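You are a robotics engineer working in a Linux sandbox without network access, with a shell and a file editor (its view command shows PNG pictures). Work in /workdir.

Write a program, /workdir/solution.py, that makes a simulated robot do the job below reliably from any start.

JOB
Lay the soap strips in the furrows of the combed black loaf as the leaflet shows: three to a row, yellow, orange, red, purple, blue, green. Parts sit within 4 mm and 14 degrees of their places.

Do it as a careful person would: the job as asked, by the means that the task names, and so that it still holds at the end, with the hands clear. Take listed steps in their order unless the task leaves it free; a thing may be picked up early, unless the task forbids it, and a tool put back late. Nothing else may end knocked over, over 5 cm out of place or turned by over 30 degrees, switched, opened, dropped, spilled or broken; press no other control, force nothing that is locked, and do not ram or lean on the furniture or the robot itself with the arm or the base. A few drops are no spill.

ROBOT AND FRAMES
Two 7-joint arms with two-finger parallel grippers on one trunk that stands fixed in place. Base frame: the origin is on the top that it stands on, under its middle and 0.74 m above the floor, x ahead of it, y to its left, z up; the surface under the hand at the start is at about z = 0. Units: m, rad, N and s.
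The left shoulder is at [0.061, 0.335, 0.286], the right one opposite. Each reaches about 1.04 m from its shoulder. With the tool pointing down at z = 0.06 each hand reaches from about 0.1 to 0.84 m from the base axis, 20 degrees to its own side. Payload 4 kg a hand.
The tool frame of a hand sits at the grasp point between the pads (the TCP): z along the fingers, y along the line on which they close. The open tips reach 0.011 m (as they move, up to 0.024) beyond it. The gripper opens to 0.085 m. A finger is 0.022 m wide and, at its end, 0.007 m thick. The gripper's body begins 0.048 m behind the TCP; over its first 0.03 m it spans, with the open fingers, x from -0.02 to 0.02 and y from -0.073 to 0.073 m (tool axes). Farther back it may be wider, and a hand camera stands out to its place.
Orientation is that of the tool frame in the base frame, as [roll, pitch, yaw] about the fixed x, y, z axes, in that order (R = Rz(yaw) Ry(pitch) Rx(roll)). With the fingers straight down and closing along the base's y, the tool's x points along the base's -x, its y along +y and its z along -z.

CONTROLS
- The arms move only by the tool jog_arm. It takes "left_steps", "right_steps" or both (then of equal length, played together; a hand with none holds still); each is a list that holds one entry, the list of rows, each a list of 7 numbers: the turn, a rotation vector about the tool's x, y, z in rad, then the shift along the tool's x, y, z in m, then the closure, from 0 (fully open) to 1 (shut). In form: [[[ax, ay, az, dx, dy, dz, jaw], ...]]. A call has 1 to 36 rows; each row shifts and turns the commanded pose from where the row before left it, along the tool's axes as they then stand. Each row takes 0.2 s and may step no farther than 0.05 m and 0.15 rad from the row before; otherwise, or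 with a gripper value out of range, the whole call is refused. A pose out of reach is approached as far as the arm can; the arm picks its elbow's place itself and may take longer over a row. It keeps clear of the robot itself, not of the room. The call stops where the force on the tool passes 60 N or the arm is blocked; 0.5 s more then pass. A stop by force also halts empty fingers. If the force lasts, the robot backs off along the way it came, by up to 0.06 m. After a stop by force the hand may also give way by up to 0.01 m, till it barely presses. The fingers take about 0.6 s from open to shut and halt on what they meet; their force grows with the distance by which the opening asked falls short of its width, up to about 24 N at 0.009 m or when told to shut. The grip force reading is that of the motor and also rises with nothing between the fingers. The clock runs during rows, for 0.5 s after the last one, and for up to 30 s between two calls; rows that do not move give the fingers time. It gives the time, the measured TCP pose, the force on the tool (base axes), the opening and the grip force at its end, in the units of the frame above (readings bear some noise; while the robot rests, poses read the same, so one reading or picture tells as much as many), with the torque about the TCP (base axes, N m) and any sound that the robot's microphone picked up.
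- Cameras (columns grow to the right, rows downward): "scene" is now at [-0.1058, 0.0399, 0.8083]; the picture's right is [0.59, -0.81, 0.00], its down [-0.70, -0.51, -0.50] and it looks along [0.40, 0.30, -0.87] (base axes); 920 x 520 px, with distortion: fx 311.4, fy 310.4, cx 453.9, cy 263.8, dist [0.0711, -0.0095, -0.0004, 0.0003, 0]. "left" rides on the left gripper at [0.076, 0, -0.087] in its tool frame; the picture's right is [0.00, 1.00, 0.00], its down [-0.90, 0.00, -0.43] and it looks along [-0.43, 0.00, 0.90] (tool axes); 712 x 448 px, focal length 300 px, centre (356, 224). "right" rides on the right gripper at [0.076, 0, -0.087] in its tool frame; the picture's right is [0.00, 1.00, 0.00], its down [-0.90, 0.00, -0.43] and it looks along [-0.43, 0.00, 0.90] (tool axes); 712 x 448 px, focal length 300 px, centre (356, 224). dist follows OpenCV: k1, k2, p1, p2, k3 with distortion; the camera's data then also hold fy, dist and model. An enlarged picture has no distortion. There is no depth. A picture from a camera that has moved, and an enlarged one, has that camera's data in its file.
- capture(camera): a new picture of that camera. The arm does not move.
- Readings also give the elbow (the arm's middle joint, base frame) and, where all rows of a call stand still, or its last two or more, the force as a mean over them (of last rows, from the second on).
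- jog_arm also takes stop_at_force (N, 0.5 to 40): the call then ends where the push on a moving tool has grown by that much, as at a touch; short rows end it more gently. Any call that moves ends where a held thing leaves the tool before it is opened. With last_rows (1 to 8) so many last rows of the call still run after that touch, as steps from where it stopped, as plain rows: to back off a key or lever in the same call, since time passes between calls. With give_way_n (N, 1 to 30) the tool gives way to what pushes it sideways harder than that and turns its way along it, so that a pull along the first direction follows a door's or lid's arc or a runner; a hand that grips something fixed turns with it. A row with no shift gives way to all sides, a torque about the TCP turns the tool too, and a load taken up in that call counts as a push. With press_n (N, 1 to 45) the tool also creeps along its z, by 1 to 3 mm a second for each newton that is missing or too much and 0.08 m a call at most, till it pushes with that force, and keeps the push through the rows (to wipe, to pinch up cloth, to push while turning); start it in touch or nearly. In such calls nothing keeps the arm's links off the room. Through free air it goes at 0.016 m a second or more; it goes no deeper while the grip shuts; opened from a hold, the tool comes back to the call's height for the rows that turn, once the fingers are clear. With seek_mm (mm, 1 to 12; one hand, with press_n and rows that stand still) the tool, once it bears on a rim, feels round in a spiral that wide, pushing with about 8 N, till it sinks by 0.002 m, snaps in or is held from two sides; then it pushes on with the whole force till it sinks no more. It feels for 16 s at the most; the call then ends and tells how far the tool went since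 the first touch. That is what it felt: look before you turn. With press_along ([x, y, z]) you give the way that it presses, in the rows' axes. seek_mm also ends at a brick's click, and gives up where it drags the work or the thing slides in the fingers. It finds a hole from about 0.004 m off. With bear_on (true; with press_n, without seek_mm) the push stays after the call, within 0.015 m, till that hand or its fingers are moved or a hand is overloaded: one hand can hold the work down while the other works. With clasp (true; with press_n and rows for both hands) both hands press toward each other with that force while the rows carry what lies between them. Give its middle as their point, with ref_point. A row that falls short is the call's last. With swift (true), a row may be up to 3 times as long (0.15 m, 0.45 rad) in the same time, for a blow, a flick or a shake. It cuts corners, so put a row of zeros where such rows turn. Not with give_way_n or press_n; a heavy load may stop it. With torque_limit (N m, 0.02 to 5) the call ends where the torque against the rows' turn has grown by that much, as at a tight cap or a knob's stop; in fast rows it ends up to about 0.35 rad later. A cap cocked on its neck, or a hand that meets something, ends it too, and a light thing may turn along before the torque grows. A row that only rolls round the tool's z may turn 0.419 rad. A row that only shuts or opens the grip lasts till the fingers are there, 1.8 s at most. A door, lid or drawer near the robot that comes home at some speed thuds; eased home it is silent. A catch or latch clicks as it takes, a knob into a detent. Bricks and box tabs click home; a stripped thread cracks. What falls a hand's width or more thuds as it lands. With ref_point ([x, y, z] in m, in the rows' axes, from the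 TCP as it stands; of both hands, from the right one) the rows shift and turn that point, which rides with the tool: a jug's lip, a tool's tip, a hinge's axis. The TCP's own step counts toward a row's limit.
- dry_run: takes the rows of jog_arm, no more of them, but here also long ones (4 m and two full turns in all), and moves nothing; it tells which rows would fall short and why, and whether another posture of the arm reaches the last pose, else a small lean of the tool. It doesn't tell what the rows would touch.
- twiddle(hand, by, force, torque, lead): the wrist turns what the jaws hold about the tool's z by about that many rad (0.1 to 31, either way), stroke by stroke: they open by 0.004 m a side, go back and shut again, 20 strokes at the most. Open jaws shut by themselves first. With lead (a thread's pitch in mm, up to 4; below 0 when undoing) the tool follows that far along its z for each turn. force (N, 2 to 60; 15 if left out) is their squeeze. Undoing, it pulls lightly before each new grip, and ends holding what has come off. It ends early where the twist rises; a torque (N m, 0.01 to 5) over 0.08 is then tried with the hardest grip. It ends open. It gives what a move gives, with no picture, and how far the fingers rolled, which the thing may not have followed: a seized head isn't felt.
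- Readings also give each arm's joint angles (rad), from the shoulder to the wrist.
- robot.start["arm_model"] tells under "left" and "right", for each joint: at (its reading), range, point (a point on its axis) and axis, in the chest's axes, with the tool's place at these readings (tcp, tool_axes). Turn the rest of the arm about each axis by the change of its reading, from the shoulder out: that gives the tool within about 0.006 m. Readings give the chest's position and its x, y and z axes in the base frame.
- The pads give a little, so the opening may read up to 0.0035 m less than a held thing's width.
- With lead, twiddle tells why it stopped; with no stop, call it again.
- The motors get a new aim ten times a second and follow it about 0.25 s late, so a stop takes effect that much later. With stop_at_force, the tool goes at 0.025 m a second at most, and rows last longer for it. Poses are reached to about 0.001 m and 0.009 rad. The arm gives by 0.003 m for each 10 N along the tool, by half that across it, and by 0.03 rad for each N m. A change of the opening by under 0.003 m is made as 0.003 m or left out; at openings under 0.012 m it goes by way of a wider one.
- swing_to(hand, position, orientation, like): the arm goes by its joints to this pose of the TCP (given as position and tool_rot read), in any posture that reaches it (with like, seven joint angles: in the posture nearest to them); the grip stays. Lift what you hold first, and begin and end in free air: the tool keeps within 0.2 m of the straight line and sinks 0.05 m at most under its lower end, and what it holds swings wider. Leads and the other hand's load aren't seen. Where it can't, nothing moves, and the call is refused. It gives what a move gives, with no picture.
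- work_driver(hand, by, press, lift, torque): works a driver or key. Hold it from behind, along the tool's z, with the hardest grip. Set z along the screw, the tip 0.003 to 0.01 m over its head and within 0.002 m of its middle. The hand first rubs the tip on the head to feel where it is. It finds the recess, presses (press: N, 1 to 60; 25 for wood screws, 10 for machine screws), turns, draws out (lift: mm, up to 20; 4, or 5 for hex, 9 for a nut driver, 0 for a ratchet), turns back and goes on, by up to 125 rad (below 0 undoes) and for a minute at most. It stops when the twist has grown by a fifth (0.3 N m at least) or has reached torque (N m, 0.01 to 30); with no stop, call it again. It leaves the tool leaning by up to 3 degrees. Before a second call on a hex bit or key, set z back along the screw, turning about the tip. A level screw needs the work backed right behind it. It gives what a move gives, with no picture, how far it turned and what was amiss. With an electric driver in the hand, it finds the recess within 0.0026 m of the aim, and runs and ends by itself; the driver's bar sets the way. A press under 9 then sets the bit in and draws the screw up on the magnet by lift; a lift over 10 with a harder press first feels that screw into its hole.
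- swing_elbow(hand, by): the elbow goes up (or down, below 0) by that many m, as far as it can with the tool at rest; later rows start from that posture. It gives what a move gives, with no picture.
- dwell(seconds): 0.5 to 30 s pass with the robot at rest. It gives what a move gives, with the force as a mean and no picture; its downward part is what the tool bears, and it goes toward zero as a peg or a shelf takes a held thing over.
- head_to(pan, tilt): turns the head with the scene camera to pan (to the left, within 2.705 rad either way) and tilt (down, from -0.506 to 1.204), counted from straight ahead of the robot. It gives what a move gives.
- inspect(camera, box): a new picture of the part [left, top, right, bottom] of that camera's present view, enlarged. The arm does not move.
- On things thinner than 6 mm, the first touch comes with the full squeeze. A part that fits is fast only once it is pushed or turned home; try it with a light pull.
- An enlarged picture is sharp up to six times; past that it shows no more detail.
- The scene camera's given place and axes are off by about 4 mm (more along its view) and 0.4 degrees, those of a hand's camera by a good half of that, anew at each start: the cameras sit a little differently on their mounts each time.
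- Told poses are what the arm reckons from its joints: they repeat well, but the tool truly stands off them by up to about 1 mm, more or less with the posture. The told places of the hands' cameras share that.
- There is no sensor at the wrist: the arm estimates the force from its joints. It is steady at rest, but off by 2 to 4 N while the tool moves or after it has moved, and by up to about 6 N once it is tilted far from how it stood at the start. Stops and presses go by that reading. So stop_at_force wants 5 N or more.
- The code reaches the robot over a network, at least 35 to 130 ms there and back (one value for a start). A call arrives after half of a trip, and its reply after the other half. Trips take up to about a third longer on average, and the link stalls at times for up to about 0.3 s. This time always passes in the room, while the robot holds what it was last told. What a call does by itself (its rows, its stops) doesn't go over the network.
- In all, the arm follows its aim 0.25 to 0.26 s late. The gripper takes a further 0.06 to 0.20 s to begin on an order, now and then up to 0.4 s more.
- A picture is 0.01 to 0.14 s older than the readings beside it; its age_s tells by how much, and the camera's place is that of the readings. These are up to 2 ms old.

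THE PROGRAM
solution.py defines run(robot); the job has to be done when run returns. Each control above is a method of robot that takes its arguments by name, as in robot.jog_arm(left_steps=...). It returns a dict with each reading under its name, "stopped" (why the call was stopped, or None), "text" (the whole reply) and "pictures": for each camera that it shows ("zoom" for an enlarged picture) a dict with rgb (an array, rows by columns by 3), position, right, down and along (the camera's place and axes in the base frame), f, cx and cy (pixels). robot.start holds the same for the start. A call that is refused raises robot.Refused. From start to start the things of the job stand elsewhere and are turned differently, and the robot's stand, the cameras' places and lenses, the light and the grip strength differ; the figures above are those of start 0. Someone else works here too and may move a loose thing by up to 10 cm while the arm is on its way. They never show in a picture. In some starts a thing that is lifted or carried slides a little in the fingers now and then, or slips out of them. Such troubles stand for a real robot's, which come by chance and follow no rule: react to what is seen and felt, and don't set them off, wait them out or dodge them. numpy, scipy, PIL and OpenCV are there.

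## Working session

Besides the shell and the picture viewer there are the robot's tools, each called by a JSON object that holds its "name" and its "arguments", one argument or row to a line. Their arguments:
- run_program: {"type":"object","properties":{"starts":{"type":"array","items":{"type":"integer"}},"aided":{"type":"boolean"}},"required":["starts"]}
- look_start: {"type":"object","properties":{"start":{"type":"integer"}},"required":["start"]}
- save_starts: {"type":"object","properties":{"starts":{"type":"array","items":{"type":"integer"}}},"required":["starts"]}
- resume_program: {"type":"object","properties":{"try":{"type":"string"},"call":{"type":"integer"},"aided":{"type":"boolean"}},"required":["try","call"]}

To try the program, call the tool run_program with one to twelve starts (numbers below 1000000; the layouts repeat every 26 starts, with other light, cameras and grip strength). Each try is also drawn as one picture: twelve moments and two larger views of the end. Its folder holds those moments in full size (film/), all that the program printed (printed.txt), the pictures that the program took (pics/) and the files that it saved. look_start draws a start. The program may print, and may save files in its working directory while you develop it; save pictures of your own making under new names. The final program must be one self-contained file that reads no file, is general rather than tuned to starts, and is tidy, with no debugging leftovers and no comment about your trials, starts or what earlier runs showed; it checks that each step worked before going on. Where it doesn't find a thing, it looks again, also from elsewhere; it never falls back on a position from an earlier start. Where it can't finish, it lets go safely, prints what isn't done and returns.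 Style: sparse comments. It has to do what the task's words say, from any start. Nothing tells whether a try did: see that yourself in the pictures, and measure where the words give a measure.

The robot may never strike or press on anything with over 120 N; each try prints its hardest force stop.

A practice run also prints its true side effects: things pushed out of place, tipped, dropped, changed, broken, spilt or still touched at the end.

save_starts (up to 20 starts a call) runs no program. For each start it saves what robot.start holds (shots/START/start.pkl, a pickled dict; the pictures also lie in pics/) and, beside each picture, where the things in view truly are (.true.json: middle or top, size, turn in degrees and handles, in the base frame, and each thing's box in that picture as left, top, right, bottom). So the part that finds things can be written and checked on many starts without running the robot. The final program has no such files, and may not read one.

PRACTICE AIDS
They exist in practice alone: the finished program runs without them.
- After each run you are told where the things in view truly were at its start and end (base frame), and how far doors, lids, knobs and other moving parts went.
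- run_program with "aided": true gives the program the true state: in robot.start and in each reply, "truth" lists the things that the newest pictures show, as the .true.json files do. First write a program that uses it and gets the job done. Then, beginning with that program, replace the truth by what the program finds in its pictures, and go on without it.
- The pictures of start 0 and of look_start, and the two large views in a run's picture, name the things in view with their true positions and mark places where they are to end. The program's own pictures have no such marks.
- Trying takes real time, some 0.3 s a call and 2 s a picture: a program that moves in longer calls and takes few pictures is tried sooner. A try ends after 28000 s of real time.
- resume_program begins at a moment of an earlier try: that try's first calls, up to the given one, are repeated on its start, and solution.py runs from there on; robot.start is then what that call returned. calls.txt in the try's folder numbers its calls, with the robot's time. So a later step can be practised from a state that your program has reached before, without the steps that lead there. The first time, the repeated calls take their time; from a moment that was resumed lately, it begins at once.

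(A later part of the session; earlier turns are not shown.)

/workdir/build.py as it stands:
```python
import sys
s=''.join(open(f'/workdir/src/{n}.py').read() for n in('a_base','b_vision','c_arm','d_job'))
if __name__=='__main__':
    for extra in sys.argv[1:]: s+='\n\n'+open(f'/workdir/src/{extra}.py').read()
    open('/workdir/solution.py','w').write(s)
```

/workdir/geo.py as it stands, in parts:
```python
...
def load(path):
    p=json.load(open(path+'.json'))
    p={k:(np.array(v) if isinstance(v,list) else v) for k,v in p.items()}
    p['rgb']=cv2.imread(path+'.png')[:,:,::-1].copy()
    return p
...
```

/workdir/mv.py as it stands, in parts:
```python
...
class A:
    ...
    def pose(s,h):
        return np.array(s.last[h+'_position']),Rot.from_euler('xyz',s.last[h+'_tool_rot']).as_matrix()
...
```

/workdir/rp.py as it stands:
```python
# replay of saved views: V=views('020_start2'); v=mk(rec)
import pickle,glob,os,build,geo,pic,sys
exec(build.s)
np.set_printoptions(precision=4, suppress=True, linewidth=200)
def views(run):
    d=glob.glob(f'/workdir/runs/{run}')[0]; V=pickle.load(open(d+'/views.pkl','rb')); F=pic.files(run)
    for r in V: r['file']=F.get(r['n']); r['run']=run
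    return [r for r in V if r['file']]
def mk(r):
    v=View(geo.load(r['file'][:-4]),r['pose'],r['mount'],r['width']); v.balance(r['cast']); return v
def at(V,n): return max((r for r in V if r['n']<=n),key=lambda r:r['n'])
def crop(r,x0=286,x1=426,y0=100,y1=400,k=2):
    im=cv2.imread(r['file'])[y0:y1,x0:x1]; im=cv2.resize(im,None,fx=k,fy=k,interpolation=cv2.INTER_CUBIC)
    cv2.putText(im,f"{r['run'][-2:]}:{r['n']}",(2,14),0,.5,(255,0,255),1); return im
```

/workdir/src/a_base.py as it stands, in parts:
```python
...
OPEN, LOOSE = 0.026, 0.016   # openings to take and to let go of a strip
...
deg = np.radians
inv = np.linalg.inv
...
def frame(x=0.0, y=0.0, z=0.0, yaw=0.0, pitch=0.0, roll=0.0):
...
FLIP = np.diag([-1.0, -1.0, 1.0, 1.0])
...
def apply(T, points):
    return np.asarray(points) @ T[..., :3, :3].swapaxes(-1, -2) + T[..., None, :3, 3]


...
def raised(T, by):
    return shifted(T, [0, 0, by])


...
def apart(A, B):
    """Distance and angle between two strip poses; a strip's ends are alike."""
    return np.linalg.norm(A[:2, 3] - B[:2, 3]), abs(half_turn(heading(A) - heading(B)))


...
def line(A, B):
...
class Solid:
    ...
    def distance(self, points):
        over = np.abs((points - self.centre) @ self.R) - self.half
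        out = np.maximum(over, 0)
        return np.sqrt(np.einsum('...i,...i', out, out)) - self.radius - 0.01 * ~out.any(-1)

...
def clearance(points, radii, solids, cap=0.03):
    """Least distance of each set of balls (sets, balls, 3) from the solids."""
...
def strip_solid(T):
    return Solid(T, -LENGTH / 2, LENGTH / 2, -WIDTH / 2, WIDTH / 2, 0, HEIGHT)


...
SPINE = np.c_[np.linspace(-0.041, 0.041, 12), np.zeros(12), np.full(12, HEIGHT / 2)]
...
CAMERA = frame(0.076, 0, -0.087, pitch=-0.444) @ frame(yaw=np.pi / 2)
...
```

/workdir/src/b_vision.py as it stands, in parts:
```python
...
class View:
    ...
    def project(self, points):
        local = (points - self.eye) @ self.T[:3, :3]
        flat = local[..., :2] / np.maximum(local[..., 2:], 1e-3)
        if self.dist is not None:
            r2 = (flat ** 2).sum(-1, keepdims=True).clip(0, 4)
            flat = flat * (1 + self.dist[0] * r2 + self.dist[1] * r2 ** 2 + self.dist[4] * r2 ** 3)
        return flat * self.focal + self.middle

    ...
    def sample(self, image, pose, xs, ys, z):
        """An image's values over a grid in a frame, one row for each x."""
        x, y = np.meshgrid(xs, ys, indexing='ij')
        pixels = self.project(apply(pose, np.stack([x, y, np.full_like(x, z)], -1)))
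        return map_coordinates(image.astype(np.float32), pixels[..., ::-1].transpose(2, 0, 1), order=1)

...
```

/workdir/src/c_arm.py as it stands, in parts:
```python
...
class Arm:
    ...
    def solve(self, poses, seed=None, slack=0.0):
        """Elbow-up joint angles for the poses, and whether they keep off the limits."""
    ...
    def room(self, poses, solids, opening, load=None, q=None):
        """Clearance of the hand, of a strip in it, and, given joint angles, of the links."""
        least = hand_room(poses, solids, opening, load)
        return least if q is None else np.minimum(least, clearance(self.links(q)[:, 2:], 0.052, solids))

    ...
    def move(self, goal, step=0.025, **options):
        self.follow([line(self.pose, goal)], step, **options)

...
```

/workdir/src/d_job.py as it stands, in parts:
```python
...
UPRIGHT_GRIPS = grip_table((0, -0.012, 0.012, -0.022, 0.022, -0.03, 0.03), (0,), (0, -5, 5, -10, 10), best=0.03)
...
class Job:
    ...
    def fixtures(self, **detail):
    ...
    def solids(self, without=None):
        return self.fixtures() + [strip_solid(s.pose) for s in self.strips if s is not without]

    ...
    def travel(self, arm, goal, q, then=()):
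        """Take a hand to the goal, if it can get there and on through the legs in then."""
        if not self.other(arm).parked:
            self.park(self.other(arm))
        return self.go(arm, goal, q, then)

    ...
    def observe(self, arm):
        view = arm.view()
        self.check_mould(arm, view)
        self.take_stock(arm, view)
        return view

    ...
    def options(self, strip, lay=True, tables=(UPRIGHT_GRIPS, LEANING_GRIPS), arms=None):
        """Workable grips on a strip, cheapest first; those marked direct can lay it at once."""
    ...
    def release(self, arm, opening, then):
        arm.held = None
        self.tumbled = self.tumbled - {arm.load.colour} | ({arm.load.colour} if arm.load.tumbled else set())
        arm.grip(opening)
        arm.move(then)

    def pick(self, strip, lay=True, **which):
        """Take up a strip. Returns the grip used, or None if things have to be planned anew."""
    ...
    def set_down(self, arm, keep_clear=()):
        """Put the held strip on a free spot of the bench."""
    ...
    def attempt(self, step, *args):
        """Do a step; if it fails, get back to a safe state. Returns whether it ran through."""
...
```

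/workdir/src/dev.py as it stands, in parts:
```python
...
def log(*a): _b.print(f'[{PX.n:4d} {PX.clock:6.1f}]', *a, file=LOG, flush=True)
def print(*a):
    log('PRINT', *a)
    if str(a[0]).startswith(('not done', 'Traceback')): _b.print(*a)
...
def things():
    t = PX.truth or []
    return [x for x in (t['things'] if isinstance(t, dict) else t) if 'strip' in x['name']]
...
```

```bash
cd /workdir && cat > src/x_heap.py <<'E'
CAP = 1500
SLOTS = SLOTS[:9]
_free = Job.free_stuck
DONE = []
def free_stuck(self):
    if not DONE:
        DONE.append(1)
        rng = np.random.default_rng(int(abs(JOB.robot.start['pictures']['scene']['f']) * 1000))
        used = []
        for top, under, kind in (('yellow', 'yellow', 'cross'), ('red', 'orange', 'cross'), ('orange', 'orange', rng.choice(['side', 'end'])), ('red', 'red', 'cross')):
            def build():
                free = lambda c: sorted([s for s in self.strips if s.colour == c and all(apart(s.pose, u)[0] > .07 for u in used) and any(self.options(s, tables=[UPRIGHT_GRIPS]))], key=lambda s: -clearance(s.pose[None, None, :3, 3], 0, self.fixtures(), 1)[0])
                base = free(under)[0]
                mover = [s for s in free(top) if s is not base][0]
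                option = None
                for _ in range(3):
                    option = option or (mover in self.strips and self.pick(mover, lay=False))
                if not option: return
                arm = option.arm
                for _ in range(40):
                    if kind == 'cross': place = base.pose @ frame(rng.uniform(-.035, .035), 0, .018, rng.uniform(.4, 2.7)) @ frame(rng.uniform(-.03, .03))
                    elif kind == 'side': place = base.pose @ frame(rng.uniform(-.03, .03), rng.choice([-1, 1]) * .0145, .014, rng.uniform(-.03, .03))
                    else: place = base.pose @ frame(rng.choice([-1, 1]) * .049, 0, .014, rng.uniform(0, 6.3)) @ frame(.055)
                    for turn in (np.eye(4), FLIP):
                        goal = place @ turn @ inv(arm.held); hover = raised(goal, .08)
                        (q,), (ok,) = arm.solve(hover[None])
                        if ok and arm.room(goal[None], self.fixtures(), OPEN, arm.held)[0] > .01 and arm.room(goal[None], self.solids(), LOOSE)[0] > .001 and self.travel(arm, hover, q, [line(hover, goal)]):
                            arm.move(goal); arm.load.tumbled = True
                            self.release(arm, LOOSE, hover); used.append(base.pose); used.append(place)
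                            self.observe(arm); log('HEAP', top, under, kind, place[:2, 3], [(t['centre'], t['yaw'], t.get('tilt')) for t in things() if np.linalg.norm(t['centre'][:2] - place[:2, 3]) < .07])
                            return
                self.set_down(arm)
            self.attempt(build)
        self.steps = 0
    _free(self)
Job.free_stuck = free_stuck
E
python build.py dev x_heap
```

```text
(no output)
```

{"name": "run_program", "arguments": {
  "starts": [0,3,6,9,12,15,18,21],
  "aided": true
}}

```text
start 0: the program ran to its end; ended at 1230 s after 778 calls; force stops 0; side effects: none; picture: runs/036_start0/film.png
truly, at the start (base frame, m): yellow soap strip middle [0.269, 0.417, 0.007], turned -41.0 degrees; yellow soap strip middle [0.281, 0.745, 0.007], turned 127.0 degrees; yellow soap strip middle [0.118, 0.621, 0.007], turned -65.0 degrees; orange soap strip middle [0.391, 0.706, 0.007], turned -23.0 degrees; orange soap strip middle [0.244, 0.329, 0.007], turned 19.0 degrees; orange soap strip middle [0.153, 0.162, 0.007], turned 151.0 degrees; red soap strip middle [0.239, 0.245, 0.007], turned 19.0 degrees; red soap strip middle [0.23, 0.536, 0.007], turned 4.0 degrees; red soap strip middle [0.49, 0.424, 0.007], turned -67.0 degrees; purple soap strip middle [0.054, 0.66, 0.007], turned -81.0 degrees; purple soap strip middle [0.443, 0.789, 0.007], turned -1.0 degrees; blue soap strip middle [0.265, 0.581, 0.007], turned 0.0 degrees; blue soap strip middle [0.166, 0.263, 0.007], turned -85.0 degrees; blue soap strip middle [0.38, 0.231, 0.007], turned 105.0 degrees; green soap strip middle [0.281, 0.148, 0.007], turned 7.0 degrees; green soap strip middle [0.263, 0.648, 0.007], turned -10.0 degrees
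truly, at the end (base frame, m): yellow soap strip middle [0.426, 0.382, 0.099], turned -89.0 degrees; yellow soap strip middle [0.426, 0.481, 0.099], turned 90.0 degrees; yellow soap strip middle [0.426, 0.579, 0.099], turned -90.0 degrees; orange soap strip middle [0.411, 0.481, 0.099], turned -90.0 degrees; orange soap strip middle [0.411, 0.383, 0.099], turned 91.0 degrees; orange soap strip middle [0.411, 0.58, 0.099], turned -90.0 degrees; red soap strip middle [0.396, 0.383, 0.099], turned 90.0 degrees; red soap strip middle [0.397, 0.48, 0.099], turned 90.0 degrees; red soap strip middle [0.396, 0.578, 0.099], turned -90.0 degrees; purple soap strip middle [0.054, 0.66, 0.007], turned -81.0 degrees; purple soap strip middle [0.443, 0.789, 0.007], turned -1.0 degrees; purple soap strip middle [0.124, 0.494, 0.007], turned 114.0 degrees; blue soap strip middle [0.265, 0.581, 0.007], turned 0.0 degrees; blue soap strip middle [0.166, 0.263, 0.007], turned -85.0 degrees; blue soap strip middle [0.38, 0.231, 0.007], turned 105.0 degrees; green soap strip middle [0.281, 0.148, 0.007], turned 7.0 degrees

start 3: the program ran to its end; ended at 965 s after 532 calls; force stops 0; side effects: none; picture: runs/036_start3/film.png
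truly, at the start (base frame, m): yellow soap strip middle [0.256, 0.248, 0.007], turned 1.0 degrees; yellow soap strip middle [0.396, 0.542, 0.007], turned -160.0 degrees; orange soap strip middle [0.256, 0.432, 0.007], turned -11.0 degrees; orange soap strip middle [0.136, 0.159, 0.007], turned 117.0 degrees; orange soap strip middle [0.338, 0.002, 0.007], turned -170.0 degrees; red soap strip middle [0.138, 0.039, 0.007], turned -162.0 degrees; red soap strip middle [0.26, 0.371, 0.007], turned -21.0 degrees; red soap strip middle [0.259, 0.116, 0.007], turned 18.0 degrees; purple soap strip middle [0.507, 0.398, 0.007], turned -90.0 degrees; purple soap strip middle [0.235, 0.193, 0.007], turned -15.0 degrees; blue soap strip middle [0.137, 0.303, 0.007], turned -104.0 degrees; blue soap strip middle [0.18, -0.054, 0.007], turned 113.0 degrees; blue soap strip middle [0.474, -0.011, 0.007], turned 91.0 degrees; green soap strip middle [0.326, 0.06, 0.007], turned 163.0 degrees; green soap strip middle [0.276, 0.51, 0.007], turned 18.0 degrees; green soap strip middle [0.247, 0.303, 0.007], turned 0.0 degrees
truly, at the end (base frame, m): yellow soap strip middle [0.426, 0.282, 0.099], turned 91.0 degrees; yellow soap strip middle [0.426, 0.378, 0.099], turned -90.0 degrees; yellow soap strip middle [0.425, 0.183, 0.099], turned 90.0 degrees; orange soap strip middle [0.411, 0.379, 0.099], turned -90.0 degrees; orange soap strip middle [0.411, 0.184, 0.099], turned 90.0 degrees; orange soap strip middle [0.411, 0.28, 0.099], turned -90.0 degrees; red soap strip middle [0.396, 0.379, 0.099], turned 90.0 degrees; red soap strip middle [0.397, 0.281, 0.099], turned 90.0 degrees; red soap strip middle [0.397, 0.184, 0.099], turned 90.0 degrees; purple soap strip middle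 [0.118, 0.428, 0.007], turned 87.0 degrees; purple soap strip middle [0.471, 0.476, 0.007], turned -89.0 degrees; purple soap strip middle [0.231, 0.178, 0.007], turned -22.0 degrees; blue soap strip middle [0.137, 0.303, 0.007], turned -104.0 degrees; blue soap strip middle [0.18, -0.054, 0.007], turned 113.0 degrees; blue soap strip middle [0.474, -0.011, 0.007], turned 91.0 degrees; green soap strip middle [0.326, 0.06, 0.007], turned 163.0 degrees

start 6: the program ran to its end; ended at 1459 s after 764 calls; force stops 0; side effects: none; picture: runs/036_start6/film.png
truly, at the start (base frame, m): yellow soap strip middle [0.253, 0.028, 0.007], turned -2.0 degrees; yellow soap strip middle [0.103, 0.207, 0.007], turned -84.0 degrees; yellow soap strip middle [0.369, 0.328, 0.007], turned 136.0 degrees; orange soap strip middle [0.264, 0.189, 0.007], turned -15.0 degrees; orange soap strip middle [0.268, -0.077, 0.007], turned 24.0 degrees; orange soap strip middle [0.375, -0.163, 0.007], turned 171.0 degrees; red soap strip middle [0.125, -0.082, 0.007], turned 24.0 degrees; red soap strip middle [0.254, 0.089, 0.007], turned 15.0 degrees; red soap strip middle [0.501, 0.005, 0.007], turned -86.0 degrees; purple soap strip middle [0.262, 0.336, 0.007], turned 46.0 degrees; purple soap strip middle [0.473, 0.359, 0.007], turned -151.0 degrees; purple soap strip middle [0.253, -0.013, 0.007], turned 9.0 degrees; blue soap strip middle [0.261, 0.234, 0.007], turned -4.0 degrees; blue soap strip middle [0.321, -0.246, 0.007], turned 22.0 degrees; blue soap strip middle [0.531, -0.238, 0.007], turned 121.0 degrees; green soap strip middle [0.179, -0.168, 0.007], turned 144.0 degrees
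truly, at the end (base frame, m): yellow soap strip middle [0.426, -0.017, 0.099], turned 90.0 degrees; yellow soap strip middle [0.426, 0.18, 0.099], turned -90.0 degrees; yellow soap strip middle [0.427, 0.081, 0.099], turned -89.0 degrees; orange soap strip middle [0.411, 0.179, 0.099], turned -90.0 degrees; orange soap strip middle [0.411, -0.016, 0.099], turned 90.0 degrees; orange soap strip middle [0.411, 0.081, 0.099], turned -90.0 degrees; red soap strip middle [0.397, -0.017, 0.099], turned 90.0 degrees; red soap strip middle [0.256, 0.22, 0.006], turned 178.0 degrees; red soap strip middle [0.396, 0.081, 0.099], turned -90.0 degrees; purple soap strip middle [0.262, 0.336, 0.007], turned 46.0 degrees; purple soap strip middle [0.473, 0.359, 0.007], turned -151.0 degrees; purple soap strip middle [0.253, -0.013, 0.007], turned 9.0 degrees; blue soap strip middle [0.261, 0.248, 0.006], turned -1.0 degrees; blue soap strip middle [0.321, -0.246, 0.007], turned 22.0 degrees; blue soap strip middle [0.531, -0.238, 0.007], turned 121.0 degrees; green soap strip middle [0.179, -0.168, 0.007], turned 144.0 degrees
not done: red strip 3 is not in its furrow

start 9: the program ran to its end; ended at 1349 s after 894 calls; force stops 0; side effects: none; picture: runs/036_start9/film.png
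truly, at the start (base frame, m): yellow soap strip middle [0.256, 0.458, 0.007], turned -5.0 degrees; yellow soap strip middle [0.216, 0.682, 0.007], turned 1.0 degrees; yellow soap strip middle [0.45, 0.712, 0.007], turned 12.0 degrees; orange soap strip middle [0.09, 0.574, 0.007], turned -161.0 degrees; orange soap strip middle [0.516, 0.215, 0.007], turned -16.0 degrees; orange soap strip middle [0.494, 0.474, 0.007], turned 100.0 degrees; red soap strip middle [0.388, 0.247, 0.007], turned 166.0 degrees; red soap strip middle [0.125, 0.419, 0.007], turned 76.0 degrees; red soap strip middle [0.168, 0.372, 0.007], turned 89.0 degrees; purple soap strip middle [0.205, 0.633, 0.007], turned -163.0 degrees; purple soap strip middle [0.313, 0.731, 0.007], turned 7.0 degrees; purple soap strip middle [0.249, 0.416, 0.007], turned 1.0 degrees; blue soap strip middle [0.242, 0.576, 0.007], turned 12.0 degrees; blue soap strip middle [0.244, 0.352, 0.007], turned 138.0 degrees; blue soap strip middle [0.324, 0.171, 0.007], turned -124.0 degrees; green soap strip middle [0.179, 0.201, 0.007], turned -151.0 degrees
truly, at the end (base frame, m): yellow soap strip middle [0.427, 0.581, 0.099], turned -90.0 degrees; yellow soap strip middle [0.426, 0.481, 0.099], turned 90.0 degrees; yellow soap strip middle [0.426, 0.384, 0.099], turned -89.0 degrees; orange soap strip middle [0.411, 0.383, 0.099], turned 91.0 degrees; orange soap strip middle [0.411, 0.58, 0.099], turned 90.0 degrees; orange soap strip middle [0.411, 0.481, 0.099], turned 90.0 degrees; red soap strip middle [0.396, 0.481, 0.099], turned -90.0 degrees; red soap strip middle [0.396, 0.579, 0.099], turned 90.0 degrees; red soap strip middle [0.396, 0.383, 0.099], turned 90.0 degrees; purple soap strip middle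 [0.205, 0.633, 0.007], turned -163.0 degrees; purple soap strip middle [0.318, 0.737, 0.007], turned 0.0 degrees; purple soap strip middle [0.249, 0.416, 0.007], turned 1.0 degrees; blue soap strip middle [0.242, 0.576, 0.007], turned 12.0 degrees; blue soap strip middle [0.244, 0.352, 0.007], turned 138.0 degrees; blue soap strip middle [0.324, 0.171, 0.007], turned -124.0 degrees; green soap strip middle [0.179, 0.201, 0.007], turned -151.0 degrees

start 12: the program ran to its end; ended at 1502 s after 922 calls; force stops 0; side effects: none; picture: runs/036_start12/film.png
truly, at the start (base frame, m): yellow soap strip middle [0.166, 0.307, 0.007], turned 101.0 degrees; yellow soap strip middle [0.1, 0.529, 0.007], turned -170.0 degrees; yellow soap strip middle [0.379, 0.517, 0.007], turned 3.0 degrees; orange soap strip middle [0.034, 0.114, 0.007], turned 76.0 degrees; orange soap strip middle [0.454, 0.045, 0.007], turned -13.0 degrees; red soap strip middle [0.107, 0.035, 0.007], turned 44.0 degrees; red soap strip middle [0.185, 0.187, 0.007], turned -9.0 degrees; purple soap strip middle [0.255, 0.578, 0.007], turned 6.0 degrees; purple soap strip middle [0.367, 0.565, 0.007], turned -168.0 degrees; purple soap strip middle [0.263, 0.249, 0.007], turned 33.0 degrees; blue soap strip middle [0.261, 0.425, 0.007], turned -3.0 degrees; blue soap strip middle [0.273, 0.116, 0.007], turned 97.0 degrees; blue soap strip middle [0.359, -0.028, 0.007], turned -35.0 degrees; green soap strip middle [0.213, 0.061, 0.007], turned 125.0 degrees; green soap strip middle [0.256, 0.493, 0.007], turned 6.0 degrees; green soap strip middle [0.255, 0.358, 0.007], turned 4.0 degrees
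truly, at the end (base frame, m): yellow soap strip middle [0.426, 0.282, 0.099], turned -90.0 degrees; yellow soap strip middle [0.426, 0.182, 0.099], turned 90.0 degrees; yellow soap strip middle [0.426, 0.379, 0.099], turned 90.0 degrees; orange soap strip middle [0.148, 0.774, 0.022], turned 23.0 degrees; orange soap strip middle [0.034, 0.114, 0.007], turned 76.0 degrees; orange soap strip middle [0.129, 0.835, 0.006], turned -142.0 degrees; red soap strip middle [0.209, 0.162, 0.018], turned -77.0 degrees; red soap strip middle [0.019, 0.12, 0.019], turned 168.0 degrees; red soap strip middle [0.185, 0.187, 0.007], turned -9.0 degrees; purple soap strip middle [0.255, 0.578, 0.007], turned 6.0 degrees; purple soap strip middle [0.367, 0.565, 0.007], turned -168.0 degrees; purple soap strip middle [0.263, 0.249, 0.007], turned 33.0 degrees; blue soap strip middle [0.261, 0.425, 0.007], turned -3.0 degrees; blue soap strip middle [0.273, 0.116, 0.007], turned 97.0 degrees; blue soap strip middle [0.359, -0.028, 0.007], turned -35.0 degrees; green soap strip middle [0.213, 0.061, 0.007], turned 125.0 degrees
not done: CAP

start 15: the program ran to its end; ended at 1501 s after 838 calls; force stops 0; side effects: none; picture: runs/036_start15/film.png
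truly, at the start (base frame, m): yellow soap strip middle [0.248, 0.211, 0.007], turned 0.0 degrees; yellow soap strip middle [0.455, 0.41, 0.007], turned -166.0 degrees; orange soap strip middle [0.247, 0.325, 0.007], turned -9.0 degrees; orange soap strip middle [0.101, 0.224, 0.007], turned 80.0 degrees; orange soap strip middle [0.388, -0.048, 0.007], turned 10.0 degrees; red soap strip middle [0.268, -0.065, 0.007], turned -156.0 degrees; red soap strip middle [0.233, 0.249, 0.007], turned 174.0 degrees; red soap strip middle [0.468, -0.151, 0.007], turned -165.0 degrees; purple soap strip middle [0.22, 0.462, 0.007], turned -81.0 degrees; purple soap strip middle [0.402, 0.47, 0.007], turned -176.0 degrees; purple soap strip middle [0.179, 0.143, 0.007], turned 38.0 degrees; blue soap strip middle [0.249, 0.29, 0.007], turned 0.0 degrees; blue soap strip middle [0.203, 0.016, 0.007], turned 32.0 degrees; blue soap strip middle [0.504, -0.065, 0.007], turned 5.0 degrees; green soap strip middle [0.206, -0.174, 0.007], turned -128.0 degrees; green soap strip middle [0.305, 0.425, 0.007], turned 7.0 degrees
truly, at the end (base frame, m): yellow soap strip middle [0.239, -0.029, 0.007], turned 30.0 degrees; yellow soap strip middle [0.426, 0.084, 0.099], turned -90.0 degrees; yellow soap strip middle [0.218, -0.04, 0.022], turned 162.0 degrees; orange soap strip middle [0.411, 0.181, 0.099], turned 90.0 degrees; orange soap strip middle [0.411, 0.279, 0.099], turned -90.0 degrees; orange soap strip middle [0.411, 0.082, 0.099], turned 90.0 degrees; red soap strip middle [0.479, -0.185, 0.007], turned -12.0 degrees; red soap strip middle [0.233, 0.249, 0.007], turned 174.0 degrees; red soap strip middle [0.396, 0.085, 0.099], turned -90.0 degrees; purple soap strip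 middle [0.22, 0.462, 0.007], turned -81.0 degrees; purple soap strip middle [0.402, 0.47, 0.007], turned -176.0 degrees; purple soap strip middle [0.179, 0.143, 0.007], turned 38.0 degrees; blue soap strip middle [0.249, 0.29, 0.007], turned 0.0 degrees; blue soap strip middle [0.203, 0.016, 0.007], turned 32.0 degrees; blue soap strip middle [0.504, -0.065, 0.007], turned 5.0 degrees; green soap strip middle [0.206, -0.174, 0.007], turned -128.0 degrees
not done: CAP

start 18: the program ran to its end; ended at 1514 s after 932 calls; force stops 0; side effects: none; picture: runs/036_start18/film.png
truly, at the start (base frame, m): yellow soap strip middle [0.258, 0.121, 0.007], turned -32.0 degrees; yellow soap strip middle [0.428, 0.395, 0.007], turned 1.0 degrees; orange soap strip middle [0.255, 0.34, 0.007], turned -8.0 degrees; orange soap strip middle [0.16, -0.064, 0.007], turned -2.0 degrees; orange soap strip middle [0.519, -0.111, 0.007], turned -95.0 degrees; red soap strip middle [0.325, -0.038, 0.007], turned -13.0 degrees; red soap strip middle [0.257, 0.232, 0.007], turned 175.0 degrees; red soap strip middle [0.153, -0.19, 0.007], turned -177.0 degrees; purple soap strip middle [0.258, 0.45, 0.007], turned 21.0 degrees; purple soap strip middle [0.492, 0.478, 0.007], turned -140.0 degrees; purple soap strip middle [0.146, 0.024, 0.007], turned 75.0 degrees; blue soap strip middle [0.105, 0.194, 0.007], turned -79.0 degrees; blue soap strip middle [0.375, -0.147, 0.007], turned -161.0 degrees; blue soap strip middle [0.367, -0.104, 0.007], turned 0.0 degrees; green soap strip middle [0.177, -0.113, 0.007], turned -168.0 degrees; green soap strip middle [0.272, 0.4, 0.007], turned -5.0 degrees
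truly, at the end (base frame, m): yellow soap strip middle [0.427, 0.082, 0.099], turned -90.0 degrees; yellow soap strip middle [0.426, 0.279, 0.099], turned -90.0 degrees; yellow soap strip middle [0.426, 0.179, 0.099], turned -90.0 degrees; orange soap strip middle [0.411, 0.182, 0.099], turned -90.0 degrees; orange soap strip middle [0.411, 0.083, 0.099], turned -90.0 degrees; orange soap strip middle [0.411, 0.279, 0.099], turned -90.0 degrees; red soap strip middle [0.17, -0.18, 0.019], turned 151.0 degrees; red soap strip middle [0.397, 0.081, 0.099], turned 90.0 degrees; red soap strip middle [0.152, -0.192, 0.007], turned -178.0 degrees; purple soap strip middle [0.258, 0.45, 0.007], turned 21.0 degrees; purple soap strip middle [0.492, 0.478, 0.007], turned -140.0 degrees; purple soap strip middle [0.146, 0.024, 0.007], turned 75.0 degrees; blue soap strip middle [0.105, 0.194, 0.007], turned -79.0 degrees; blue soap strip middle [0.375, -0.147, 0.007], turned -161.0 degrees; blue soap strip middle [0.367, -0.104, 0.007], turned 0.0 degrees; green soap strip middle [0.177, -0.113, 0.007], turned -168.0 degrees
not done: CAP

start 21: the program ran to its end; ended at 1516 s after 903 calls; force stops 0; side effects: none; picture: runs/036_start21/film.png
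truly, at the start (base frame, m): yellow soap strip middle [0.231, 0.454, 0.007], turned -5.0 degrees; yellow soap strip middle [0.061, 0.677, 0.007], turned 32.0 degrees; yellow soap strip middle [0.457, 0.724, 0.007], turned -6.0 degrees; orange soap strip middle [0.228, 0.633, 0.007], turned 13.0 degrees; orange soap strip middle [0.233, 0.332, 0.007], turned 4.0 degrees; orange soap strip middle [0.382, 0.233, 0.007], turned -178.0 degrees; red soap strip middle [0.489, 0.185, 0.007], turned 142.0 degrees; red soap strip middle [0.149, 0.538, 0.007], turned -173.0 degrees; red soap strip middle [0.221, 0.368, 0.007], turned 0.0 degrees; purple soap strip middle [0.48, 0.535, 0.007], turned 92.0 degrees; purple soap strip middle [0.287, 0.747, 0.007], turned -47.0 degrees; purple soap strip middle [0.119, 0.477, 0.007], turned 33.0 degrees; blue soap strip middle [0.262, 0.592, 0.007], turned 2.0 degrees; blue soap strip middle [0.198, 0.28, 0.007], turned -2.0 degrees; blue soap strip middle [0.291, 0.194, 0.007], turned -97.0 degrees; green soap strip middle [0.195, 0.115, 0.007], turned -136.0 degrees
truly, at the end (base frame, m): yellow soap strip middle [0.427, 0.481, 0.099], turned -90.0 degrees; yellow soap strip middle [0.426, 0.578, 0.099], turned -90.0 degrees; yellow soap strip middle [0.427, 0.383, 0.099], turned -89.0 degrees; orange soap strip middle [0.411, 0.383, 0.099], turned -90.0 degrees; orange soap strip middle [0.411, 0.481, 0.099], turned 90.0 degrees; red soap strip middle [0.228, 0.654, 0.022], turned -100.0 degrees; red soap strip middle [0.396, 0.384, 0.099], turned 90.0 degrees; red soap strip middle [0.396, 0.48, 0.099], turned 90.0 degrees; purple soap strip middle [0.479, 0.297, 0.007], turned 92.0 degrees; purple soap strip middle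 [0.287, 0.747, 0.007], turned -47.0 degrees; purple soap strip middle [0.119, 0.477, 0.007], turned 33.0 degrees; blue soap strip middle [0.262, 0.592, 0.007], turned 2.0 degrees; blue soap strip middle [0.198, 0.28, 0.007], turned -2.0 degrees; blue soap strip middle [0.291, 0.194, 0.007], turned -97.0 degrees; green soap strip middle [0.195, 0.115, 0.007], turned -136.0 degrees; green soap strip middle [0.205, 0.679, 0.007], turned 6.0 degrees
not done: CAP
```

```bash
cd /workdir; for s in 12 15; do echo == $s; grep -v "SOUND\|ends \|   known\|dry:" runs/036_start$s/log.txt | cut -c1-190 | awk '/HEAP/{f=1} f' | head -75; done
```

```text
== 12
[  59   99.0] HEAP red orange cross [0.0199 0.1192] [([0.034, 0.114, 0.007], 76.0, 0), ([0.019, 0.12, 0.019], 168.0, 15)]
[  59   99.0] pick orange(0.455,0.045,167)
[  67  110.4]   -> <left direct=False gap=0 w=0.0127 at=-0.022 p=0 r=0> held [-0.022  0.   ] q [ 0.36   0.695 -0.41   1.559  0.321  0.955 -0.642]
[  73  125.8] HEAP orange orange side [0.1869 0.4918] [([0.172, 0.512, 0.007], -87.0, 0), ([0.187, 0.494, 0.007], 94.0, 0), ([0.256, 0.493, 0.007], 6.0, 0)]
[  73  125.8] pick red(0.107,0.035,43)
[  80  136.6]   -> <left direct=False gap=0 w=0.0131 at=0.012 p=0 r=10> held [-0.012  0.   ] q [ 0.635  0.586 -0.897  2.053  0.443  0.901 -2.546]
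[  92  148.0] HEAP red red cross [0.2095 0.1646] [([0.209, 0.162, 0.018], -77.0, 14), ([0.185, 0.187, 0.007], -9.0, 0)]
[  92  148.0] pick yellow(0.448,-0.019,149)
[ 100  160.2]   -> <left direct=True gap=0 w=0.0127 at=0.030 p=0 r=0> held [ 0.0298 -0.0003] q [ 0.12   0.993 -1.216  1.592  0.969  1.262 -0.977]
[ 100  160.2] lay <left direct=True gap=0 w=0.0127 at=0.030 p=0 r=0> (0, 0)
[ 109  172.1]   POSTURE  True False -0.0 true [-0.3 -0. ] z 0.099 yaw 90.0 tilt 0
[ 109  172.1]   judge (0, 0) True true [-0.3  0.1] z 0.099 yaw 90.0 tilt 0
[ 109  172.1] pick yellow(0.165,0.306,100)
[ 109  172.1] park left
[ 120  195.1]   -> <right direct=False gap=0 w=0.0131 at=-0.030 p=0 r=5> held [ 0.03 -0.  ] q [ 1.487  0.929  0.363  1.033 -0.386  1.276  0.62 ]
[ 120  195.1] set_down right
[ 127  204.5] pick yellow(0.418,0.010,119)
[ 127  204.5] park right
[ 138  226.6]   -> <left direct=True gap=0 w=0.0127 at=0.022 p=0 r=0> held [0.0213 0.    ] q [ 0.044  0.911 -1.178  1.721  0.911  1.166 -0.443]
[ 138  226.6] lay <left direct=True gap=0 w=0.0127 at=0.022 p=0 r=0> (0, 1)
[ 147  239.1]   POSTURE  True False 0.2 true [-0.   0.8] z 0.099 yaw -90.0 tilt 0
[ 147  239.1]   judge (0, 1) True true [-0.   1.1] z 0.099 yaw -90.0 tilt 0
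[ 147  239.1] pick yellow(0.381,0.516,3)
[ 147  239.1] drag yellow(0.381,0.516,3)
[ 147  239.1] look_at yellow(0.381,0.516,3) left
[ 150  246.2]   -> None 
[ 150  246.2] pick yellow(0.380,0.516,3)
[ 150  246.2] drag yellow(0.380,0.516,3)
[ 158  264.6]   -> None 
[ 158  264.6] pick yellow(0.416,0.516,3)
[ 166  279.7]   -> <left direct=False gap=0 w=0.0131 at=0.042 p=-24 r=-8> held [-0.0254  0.    ] q [-0.784  1.08  -0.866  1.129  0.62   1.66  -0.087]
[ 166  279.7] set_down left
[ 173  293.9] pick yellow(0.450,0.013,148)
[ 181  303.3]   -> <left direct=True gap=0 w=0.0127 at=0.012 p=0 r=0> held [0.0106 0.0001] q [ 0.194  0.798 -0.84   1.6    0.658  1.047 -0.665]
[ 181  303.3] lay <left direct=True gap=0 w=0.0127 at=0.012 p=0 r=0> (0, 2)
[ 192  315.7]   POSTURE  True False -0.2 true [-0.1 -1.1] z 0.099 yaw 90.0 tilt 0
[ 192  315.7]   judge (0, 2) True true [-0.1  0.7] z 0.099 yaw 90.0 tilt 0
[ 192  315.7] pick orange(0.180,0.505,96)
[ 199  332.5]   pick TROUBLE the fingers found no orange strip between them
[ 199  332.5] PRINT the fingers found no orange strip between them
[ 199  332.5] recover
[ 202  335.7] forget orange(0.180,0.501,97)
[ 202  335.7] pick orange(0.033,0.114,78)
[ 202  335.7] park left
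[ 207  348.2] forget orange(0.033,0.114,78)
[ 207  348.2]   -> None 
[ 207  348.2] survey
[ 210  355.3] forget red(0.017,0.114,163)
[ 213  359.7] pick orange(0.030,0.115,77)
[ 216  363.7] forget orange(0.030,0.115,77)
[ 216  363.7]   -> None 
[ 216  363.7] survey
[ 219  368.5] forget red(0.017,0.114,164)
[ 228  380.1] park right
[ 254  433.3] park left
[ 256  439.7] tidy_loaf
[ 262  446.1]   ASTRAY orange None
[ 262  446.1]   ASTRAY red None
[ 262  446.1] survey
[ 265  450.4] pick orange(0.031,0.114,73)
[ 265  450.4] park left
[ 271  463.8]   -> None 
[ 271  463.8] pick orange(0.037,0.118,78)
[ 274  465.8]   -> None 
[ 274  465.8] pick orange(0.041,0.118,72)
[ 277  472.9] forget red(0.025,0.126,172)
[ 277  472.9] forget orange(0.041,0.118,72)
[ 277  472.9]   -> None 
[ 277  472.9] survey
[ 280  479.2] park right
[ 311  525.1] pick orange(0.035,0.115,75)
[ 311  525.1] park left
[ 317  540.5] look_at orange(0.035,0.115,75) right
[ 320  542.6]   -> None 
[ 320  542.6] pick orange(0.035,0.115,75)
== 15
[  43   65.8] HEAP yellow yellow cross [0.222  0.2135] [([0.248, 0.211, 0.007], 0.0, 0), ([0.224, 0.212, 0.022], 123.0, 0), ([0.233, 0.249, 0.007], 174.0, 0)]
[  43   65.8] pick red(0.267,-0.067,24)
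[  50   76.4]   -> <left direct=False gap=0 w=0.0128 at=-0.030 p=0 r=0> held [ 0.03 -0.  ] q [ 0.531  0.792 -1.019  1.768  0.777  1.04  -2.262]
[  50   76.4] set_down left
[  57   84.3] pick orange(0.100,0.224,80)
[  57   84.3] park left
[  63  101.0] forget yellow(0.220,0.218,-56)
[  67  107.1]   -> <right direct=False gap=0 w=0.0133 at=-0.030 p=0 r=10> held [ 0.03 -0.  ] q [ 1.538  0.698  0.291  1.522 -0.431  1.004  0.333]
[  73  117.1] HEAP orange orange end [0.2136 0.2802] [([0.224, 0.212, 0.022], 123.0, 0), ([0.247, 0.325, 0.007], -9.0, 0), ([0.213, 0.278, 0.022], -73.0, 0), ([0.233, 0.249, 0.007], 174.0, 0
[  73  117.1] pick red(0.269,-0.028,60)
[  80  129.7]   -> <right direct=False gap=0 w=0.0128 at=-0.030 p=0 r=-5> held [ 0.03 -0.  ] q [ 1.332  0.36   0.346  2.155 -0.056  0.642  0.093]
[  86  139.0] HEAP red red cross [ 0.4847 -0.1618] [([0.479, -0.185, 0.007], -12.0, 180), ([0.468, -0.151, 0.007], -165.0, 0)]
[  86  139.0] drag yellow(0.246,0.211,-180)
[  86  139.0] look_at yellow(0.246,0.211,-180) left
[  86  139.0] park right
[  91  166.2] drag red(0.232,0.246,174)
[  91  166.2] pick blue(0.248,0.289,-0)
[  91  166.2] park left
[  97  196.9] forget red(0.232,0.246,174)
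[  97  196.9] forget orange(0.203,0.266,115)
[  97  196.9] forget yellow(0.218,0.206,-57)
[  97  196.9] look_at blue(0.248,0.289,-0) right
[ 100  200.8]   -> None 
[ 100  200.8] drag blue(0.248,0.289,-0)
[ 100  200.8] pick orange(0.249,0.324,172)
[ 103  219.2]   -> None 
[ 103  219.2] drag red(0.234,0.248,173)
[ 103  219.2] pick yellow(0.246,0.211,-180)
[ 106  241.4] look_at yellow(0.246,0.211,-180) right
[ 109  245.1] forget orange(0.205,0.274,103)
[ 109  245.1] forget yellow(0.223,0.211,-57)
[ 109  245.1]   -> None 
[ 109  245.1] pick yellow(0.125,0.443,31)
[ 109  245.1] park right
[ 119  265.7]   -> <left direct=False gap=0 w=0.0133 at=0.026 p=-24 r=8> held [-0.0107  0.    ] q [-1.168  0.538 -0.815  2.269  0.522  1.025 -0.56 ]
[ 119  265.7] set_down left
[ 126  276.1] pick yellow(0.359,-0.120,32)
[ 134  284.5]   -> <left direct=True gap=0 w=0.0128 at=-0.012 p=0 r=0> held [ 0.0121 -0.0005] q [ 0.695  0.798 -0.562  1.412  0.452  1.061 -1.894]
[ 134  284.5] lay <left direct=True gap=0 w=0.0128 at=-0.012 p=0 r=0> (0, 0)
[ 145  294.5]   POSTURE  True False -0.3 true [ 1.2 -0.8] z 0.099 yaw -90.0 tilt 0
[ 145  294.5]   judge (0, 0) True true [1.2 0. ] z 0.099 yaw -90.0 tilt 0
[ 145  294.5] pick yellow(0.246,0.211,-180)
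[ 145  294.5] drag yellow(0.246,0.211,-180)
[ 145  294.5] look_at yellow(0.246,0.211,-180) left
[ 148  313.6]   -> None 
[ 148  313.6] pick yellow(0.224,0.210,-57)
[ 148  313.6] drag yellow(0.224,0.210,-57)
[ 148  313.6] look_at yellow(0.224,0.210,-57) left
[ 151  334.5] forget yellow(0.224,0.210,-57)
[ 151  334.5]   -> None 
[ 151  334.5] pick yellow(0.247,0.211,-180)
[ 151  334.5] drag yellow(0.247,0.211,-180)
[ 155  359.2] forget orange(0.206,0.253,111)
[ 155  359.2]   -> None 
[ 155  359.2] pick yellow(0.247,0.211,-180)
[ 155  359.2] drag yellow(0.247,0.211,-180)
[ 155  359.2] look_at yellow(0.247,0.211,-180) left
[ 158  378.1] forget yellow(0.224,0.212,124)
[ 158  378.1] forget orange(0.208,0.278,109)
[ 158  378.1]   -> None 
[ 158  378.1] pick yellow(0.247,0.211,-180)
[ 158  378.1] park left
[ 166  398.6] look_at yellow(0.247,0.211,-180) right
[ 169  400.5]   -> None 
[ 169  400.5] pick yellow(0.218,0.209,-58)
[ 169  400.5] drag yellow(0.218,0.209,-58)
[ 169  400.5] look_at yellow(0.218,0.209,-58) left
[ 172  420.4] forget yellow(0.218,0.209,-58)
[ 172  420.4] forget orange(0.206,0.280,-76)
[ 172  420.4]   -> None 
[ 172  420.4] pick yellow(0.246,0.210,179)
[ 175  422.4] forget orange(0.249,0.324,172)
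[ 175  422.4]   -> None 
[ 175  422.4] pick yellow(0.216,0.215,-58)
[ 175  422.4] drag yellow(0.216,0.215,-58)
```

```bash
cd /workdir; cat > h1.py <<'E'
# collect views with heap members in sight
from rp import *
import random
R=[]
for d in sorted(glob.glob('runs/036_start*'))+['runs/035_start116','runs/035_start122']:
    V=[r for r in views(os.path.basename(d)) if r['box'] is None and r['bench'] is not None and r['n']>20]
    keep=[];last=[]
    for r in V:
        T=[t for t in r['truth'] if t['centre'][2]<.035]
        P=[frame(*t['centre'][:2],0,deg(t['yaw'])) for t in T]
        H=[t for t,p in zip(T,P) if any(q is not p and strip_solid(q).distance(apply(p,SPINE)).min()<.009 for q in P)]
        cam=r['pose']@CAMERA
        vis=[]
        for t in H:
            l=apply(inv(cam),[t['centre']])[0]
            if abs(l[0])<l[2]*.95 and -.62*l[2]<l[1]<.05*l[2] and np.linalg.norm(l)<.45: vis.append(t)
        if vis and not any(np.abs(cam-c).max()<.004 for c in last): r['heap']=vis; keep.append(r); last.append(cam)
    random.seed(0); keep=random.sample(keep,min(len(keep),32)); R+=keep; print(d,len(keep))
pickle.dump(R,open('heap.pkl','wb'))
ims=[]
for r in R[::9][:28]:
    v=mk(r); u=v.project(np.array([r['heap'][0]['centre']]))[0].astype(int); im=cv2.copyMakeBorder(cv2.imread(r['file']),110,110,110,110,0)
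    ims.append(im[u[1]:u[1]+220,u[0]:u[0]+220])
while len(ims)%7: ims.append(ims[0]*0)
cv2.imwrite('t.png',np.vstack([np.hstack(ims[i:i+7]) for i in range(0,len(ims),7)]))
E
python h1.py
```

```text
runs/036_start0 32
runs/036_start12 32
runs/036_start15 32
runs/036_start18 28
runs/036_start21 32
runs/036_start3 32
runs/036_start6 32
runs/036_start9 29
runs/035_start116 32
runs/035_start122 3
```

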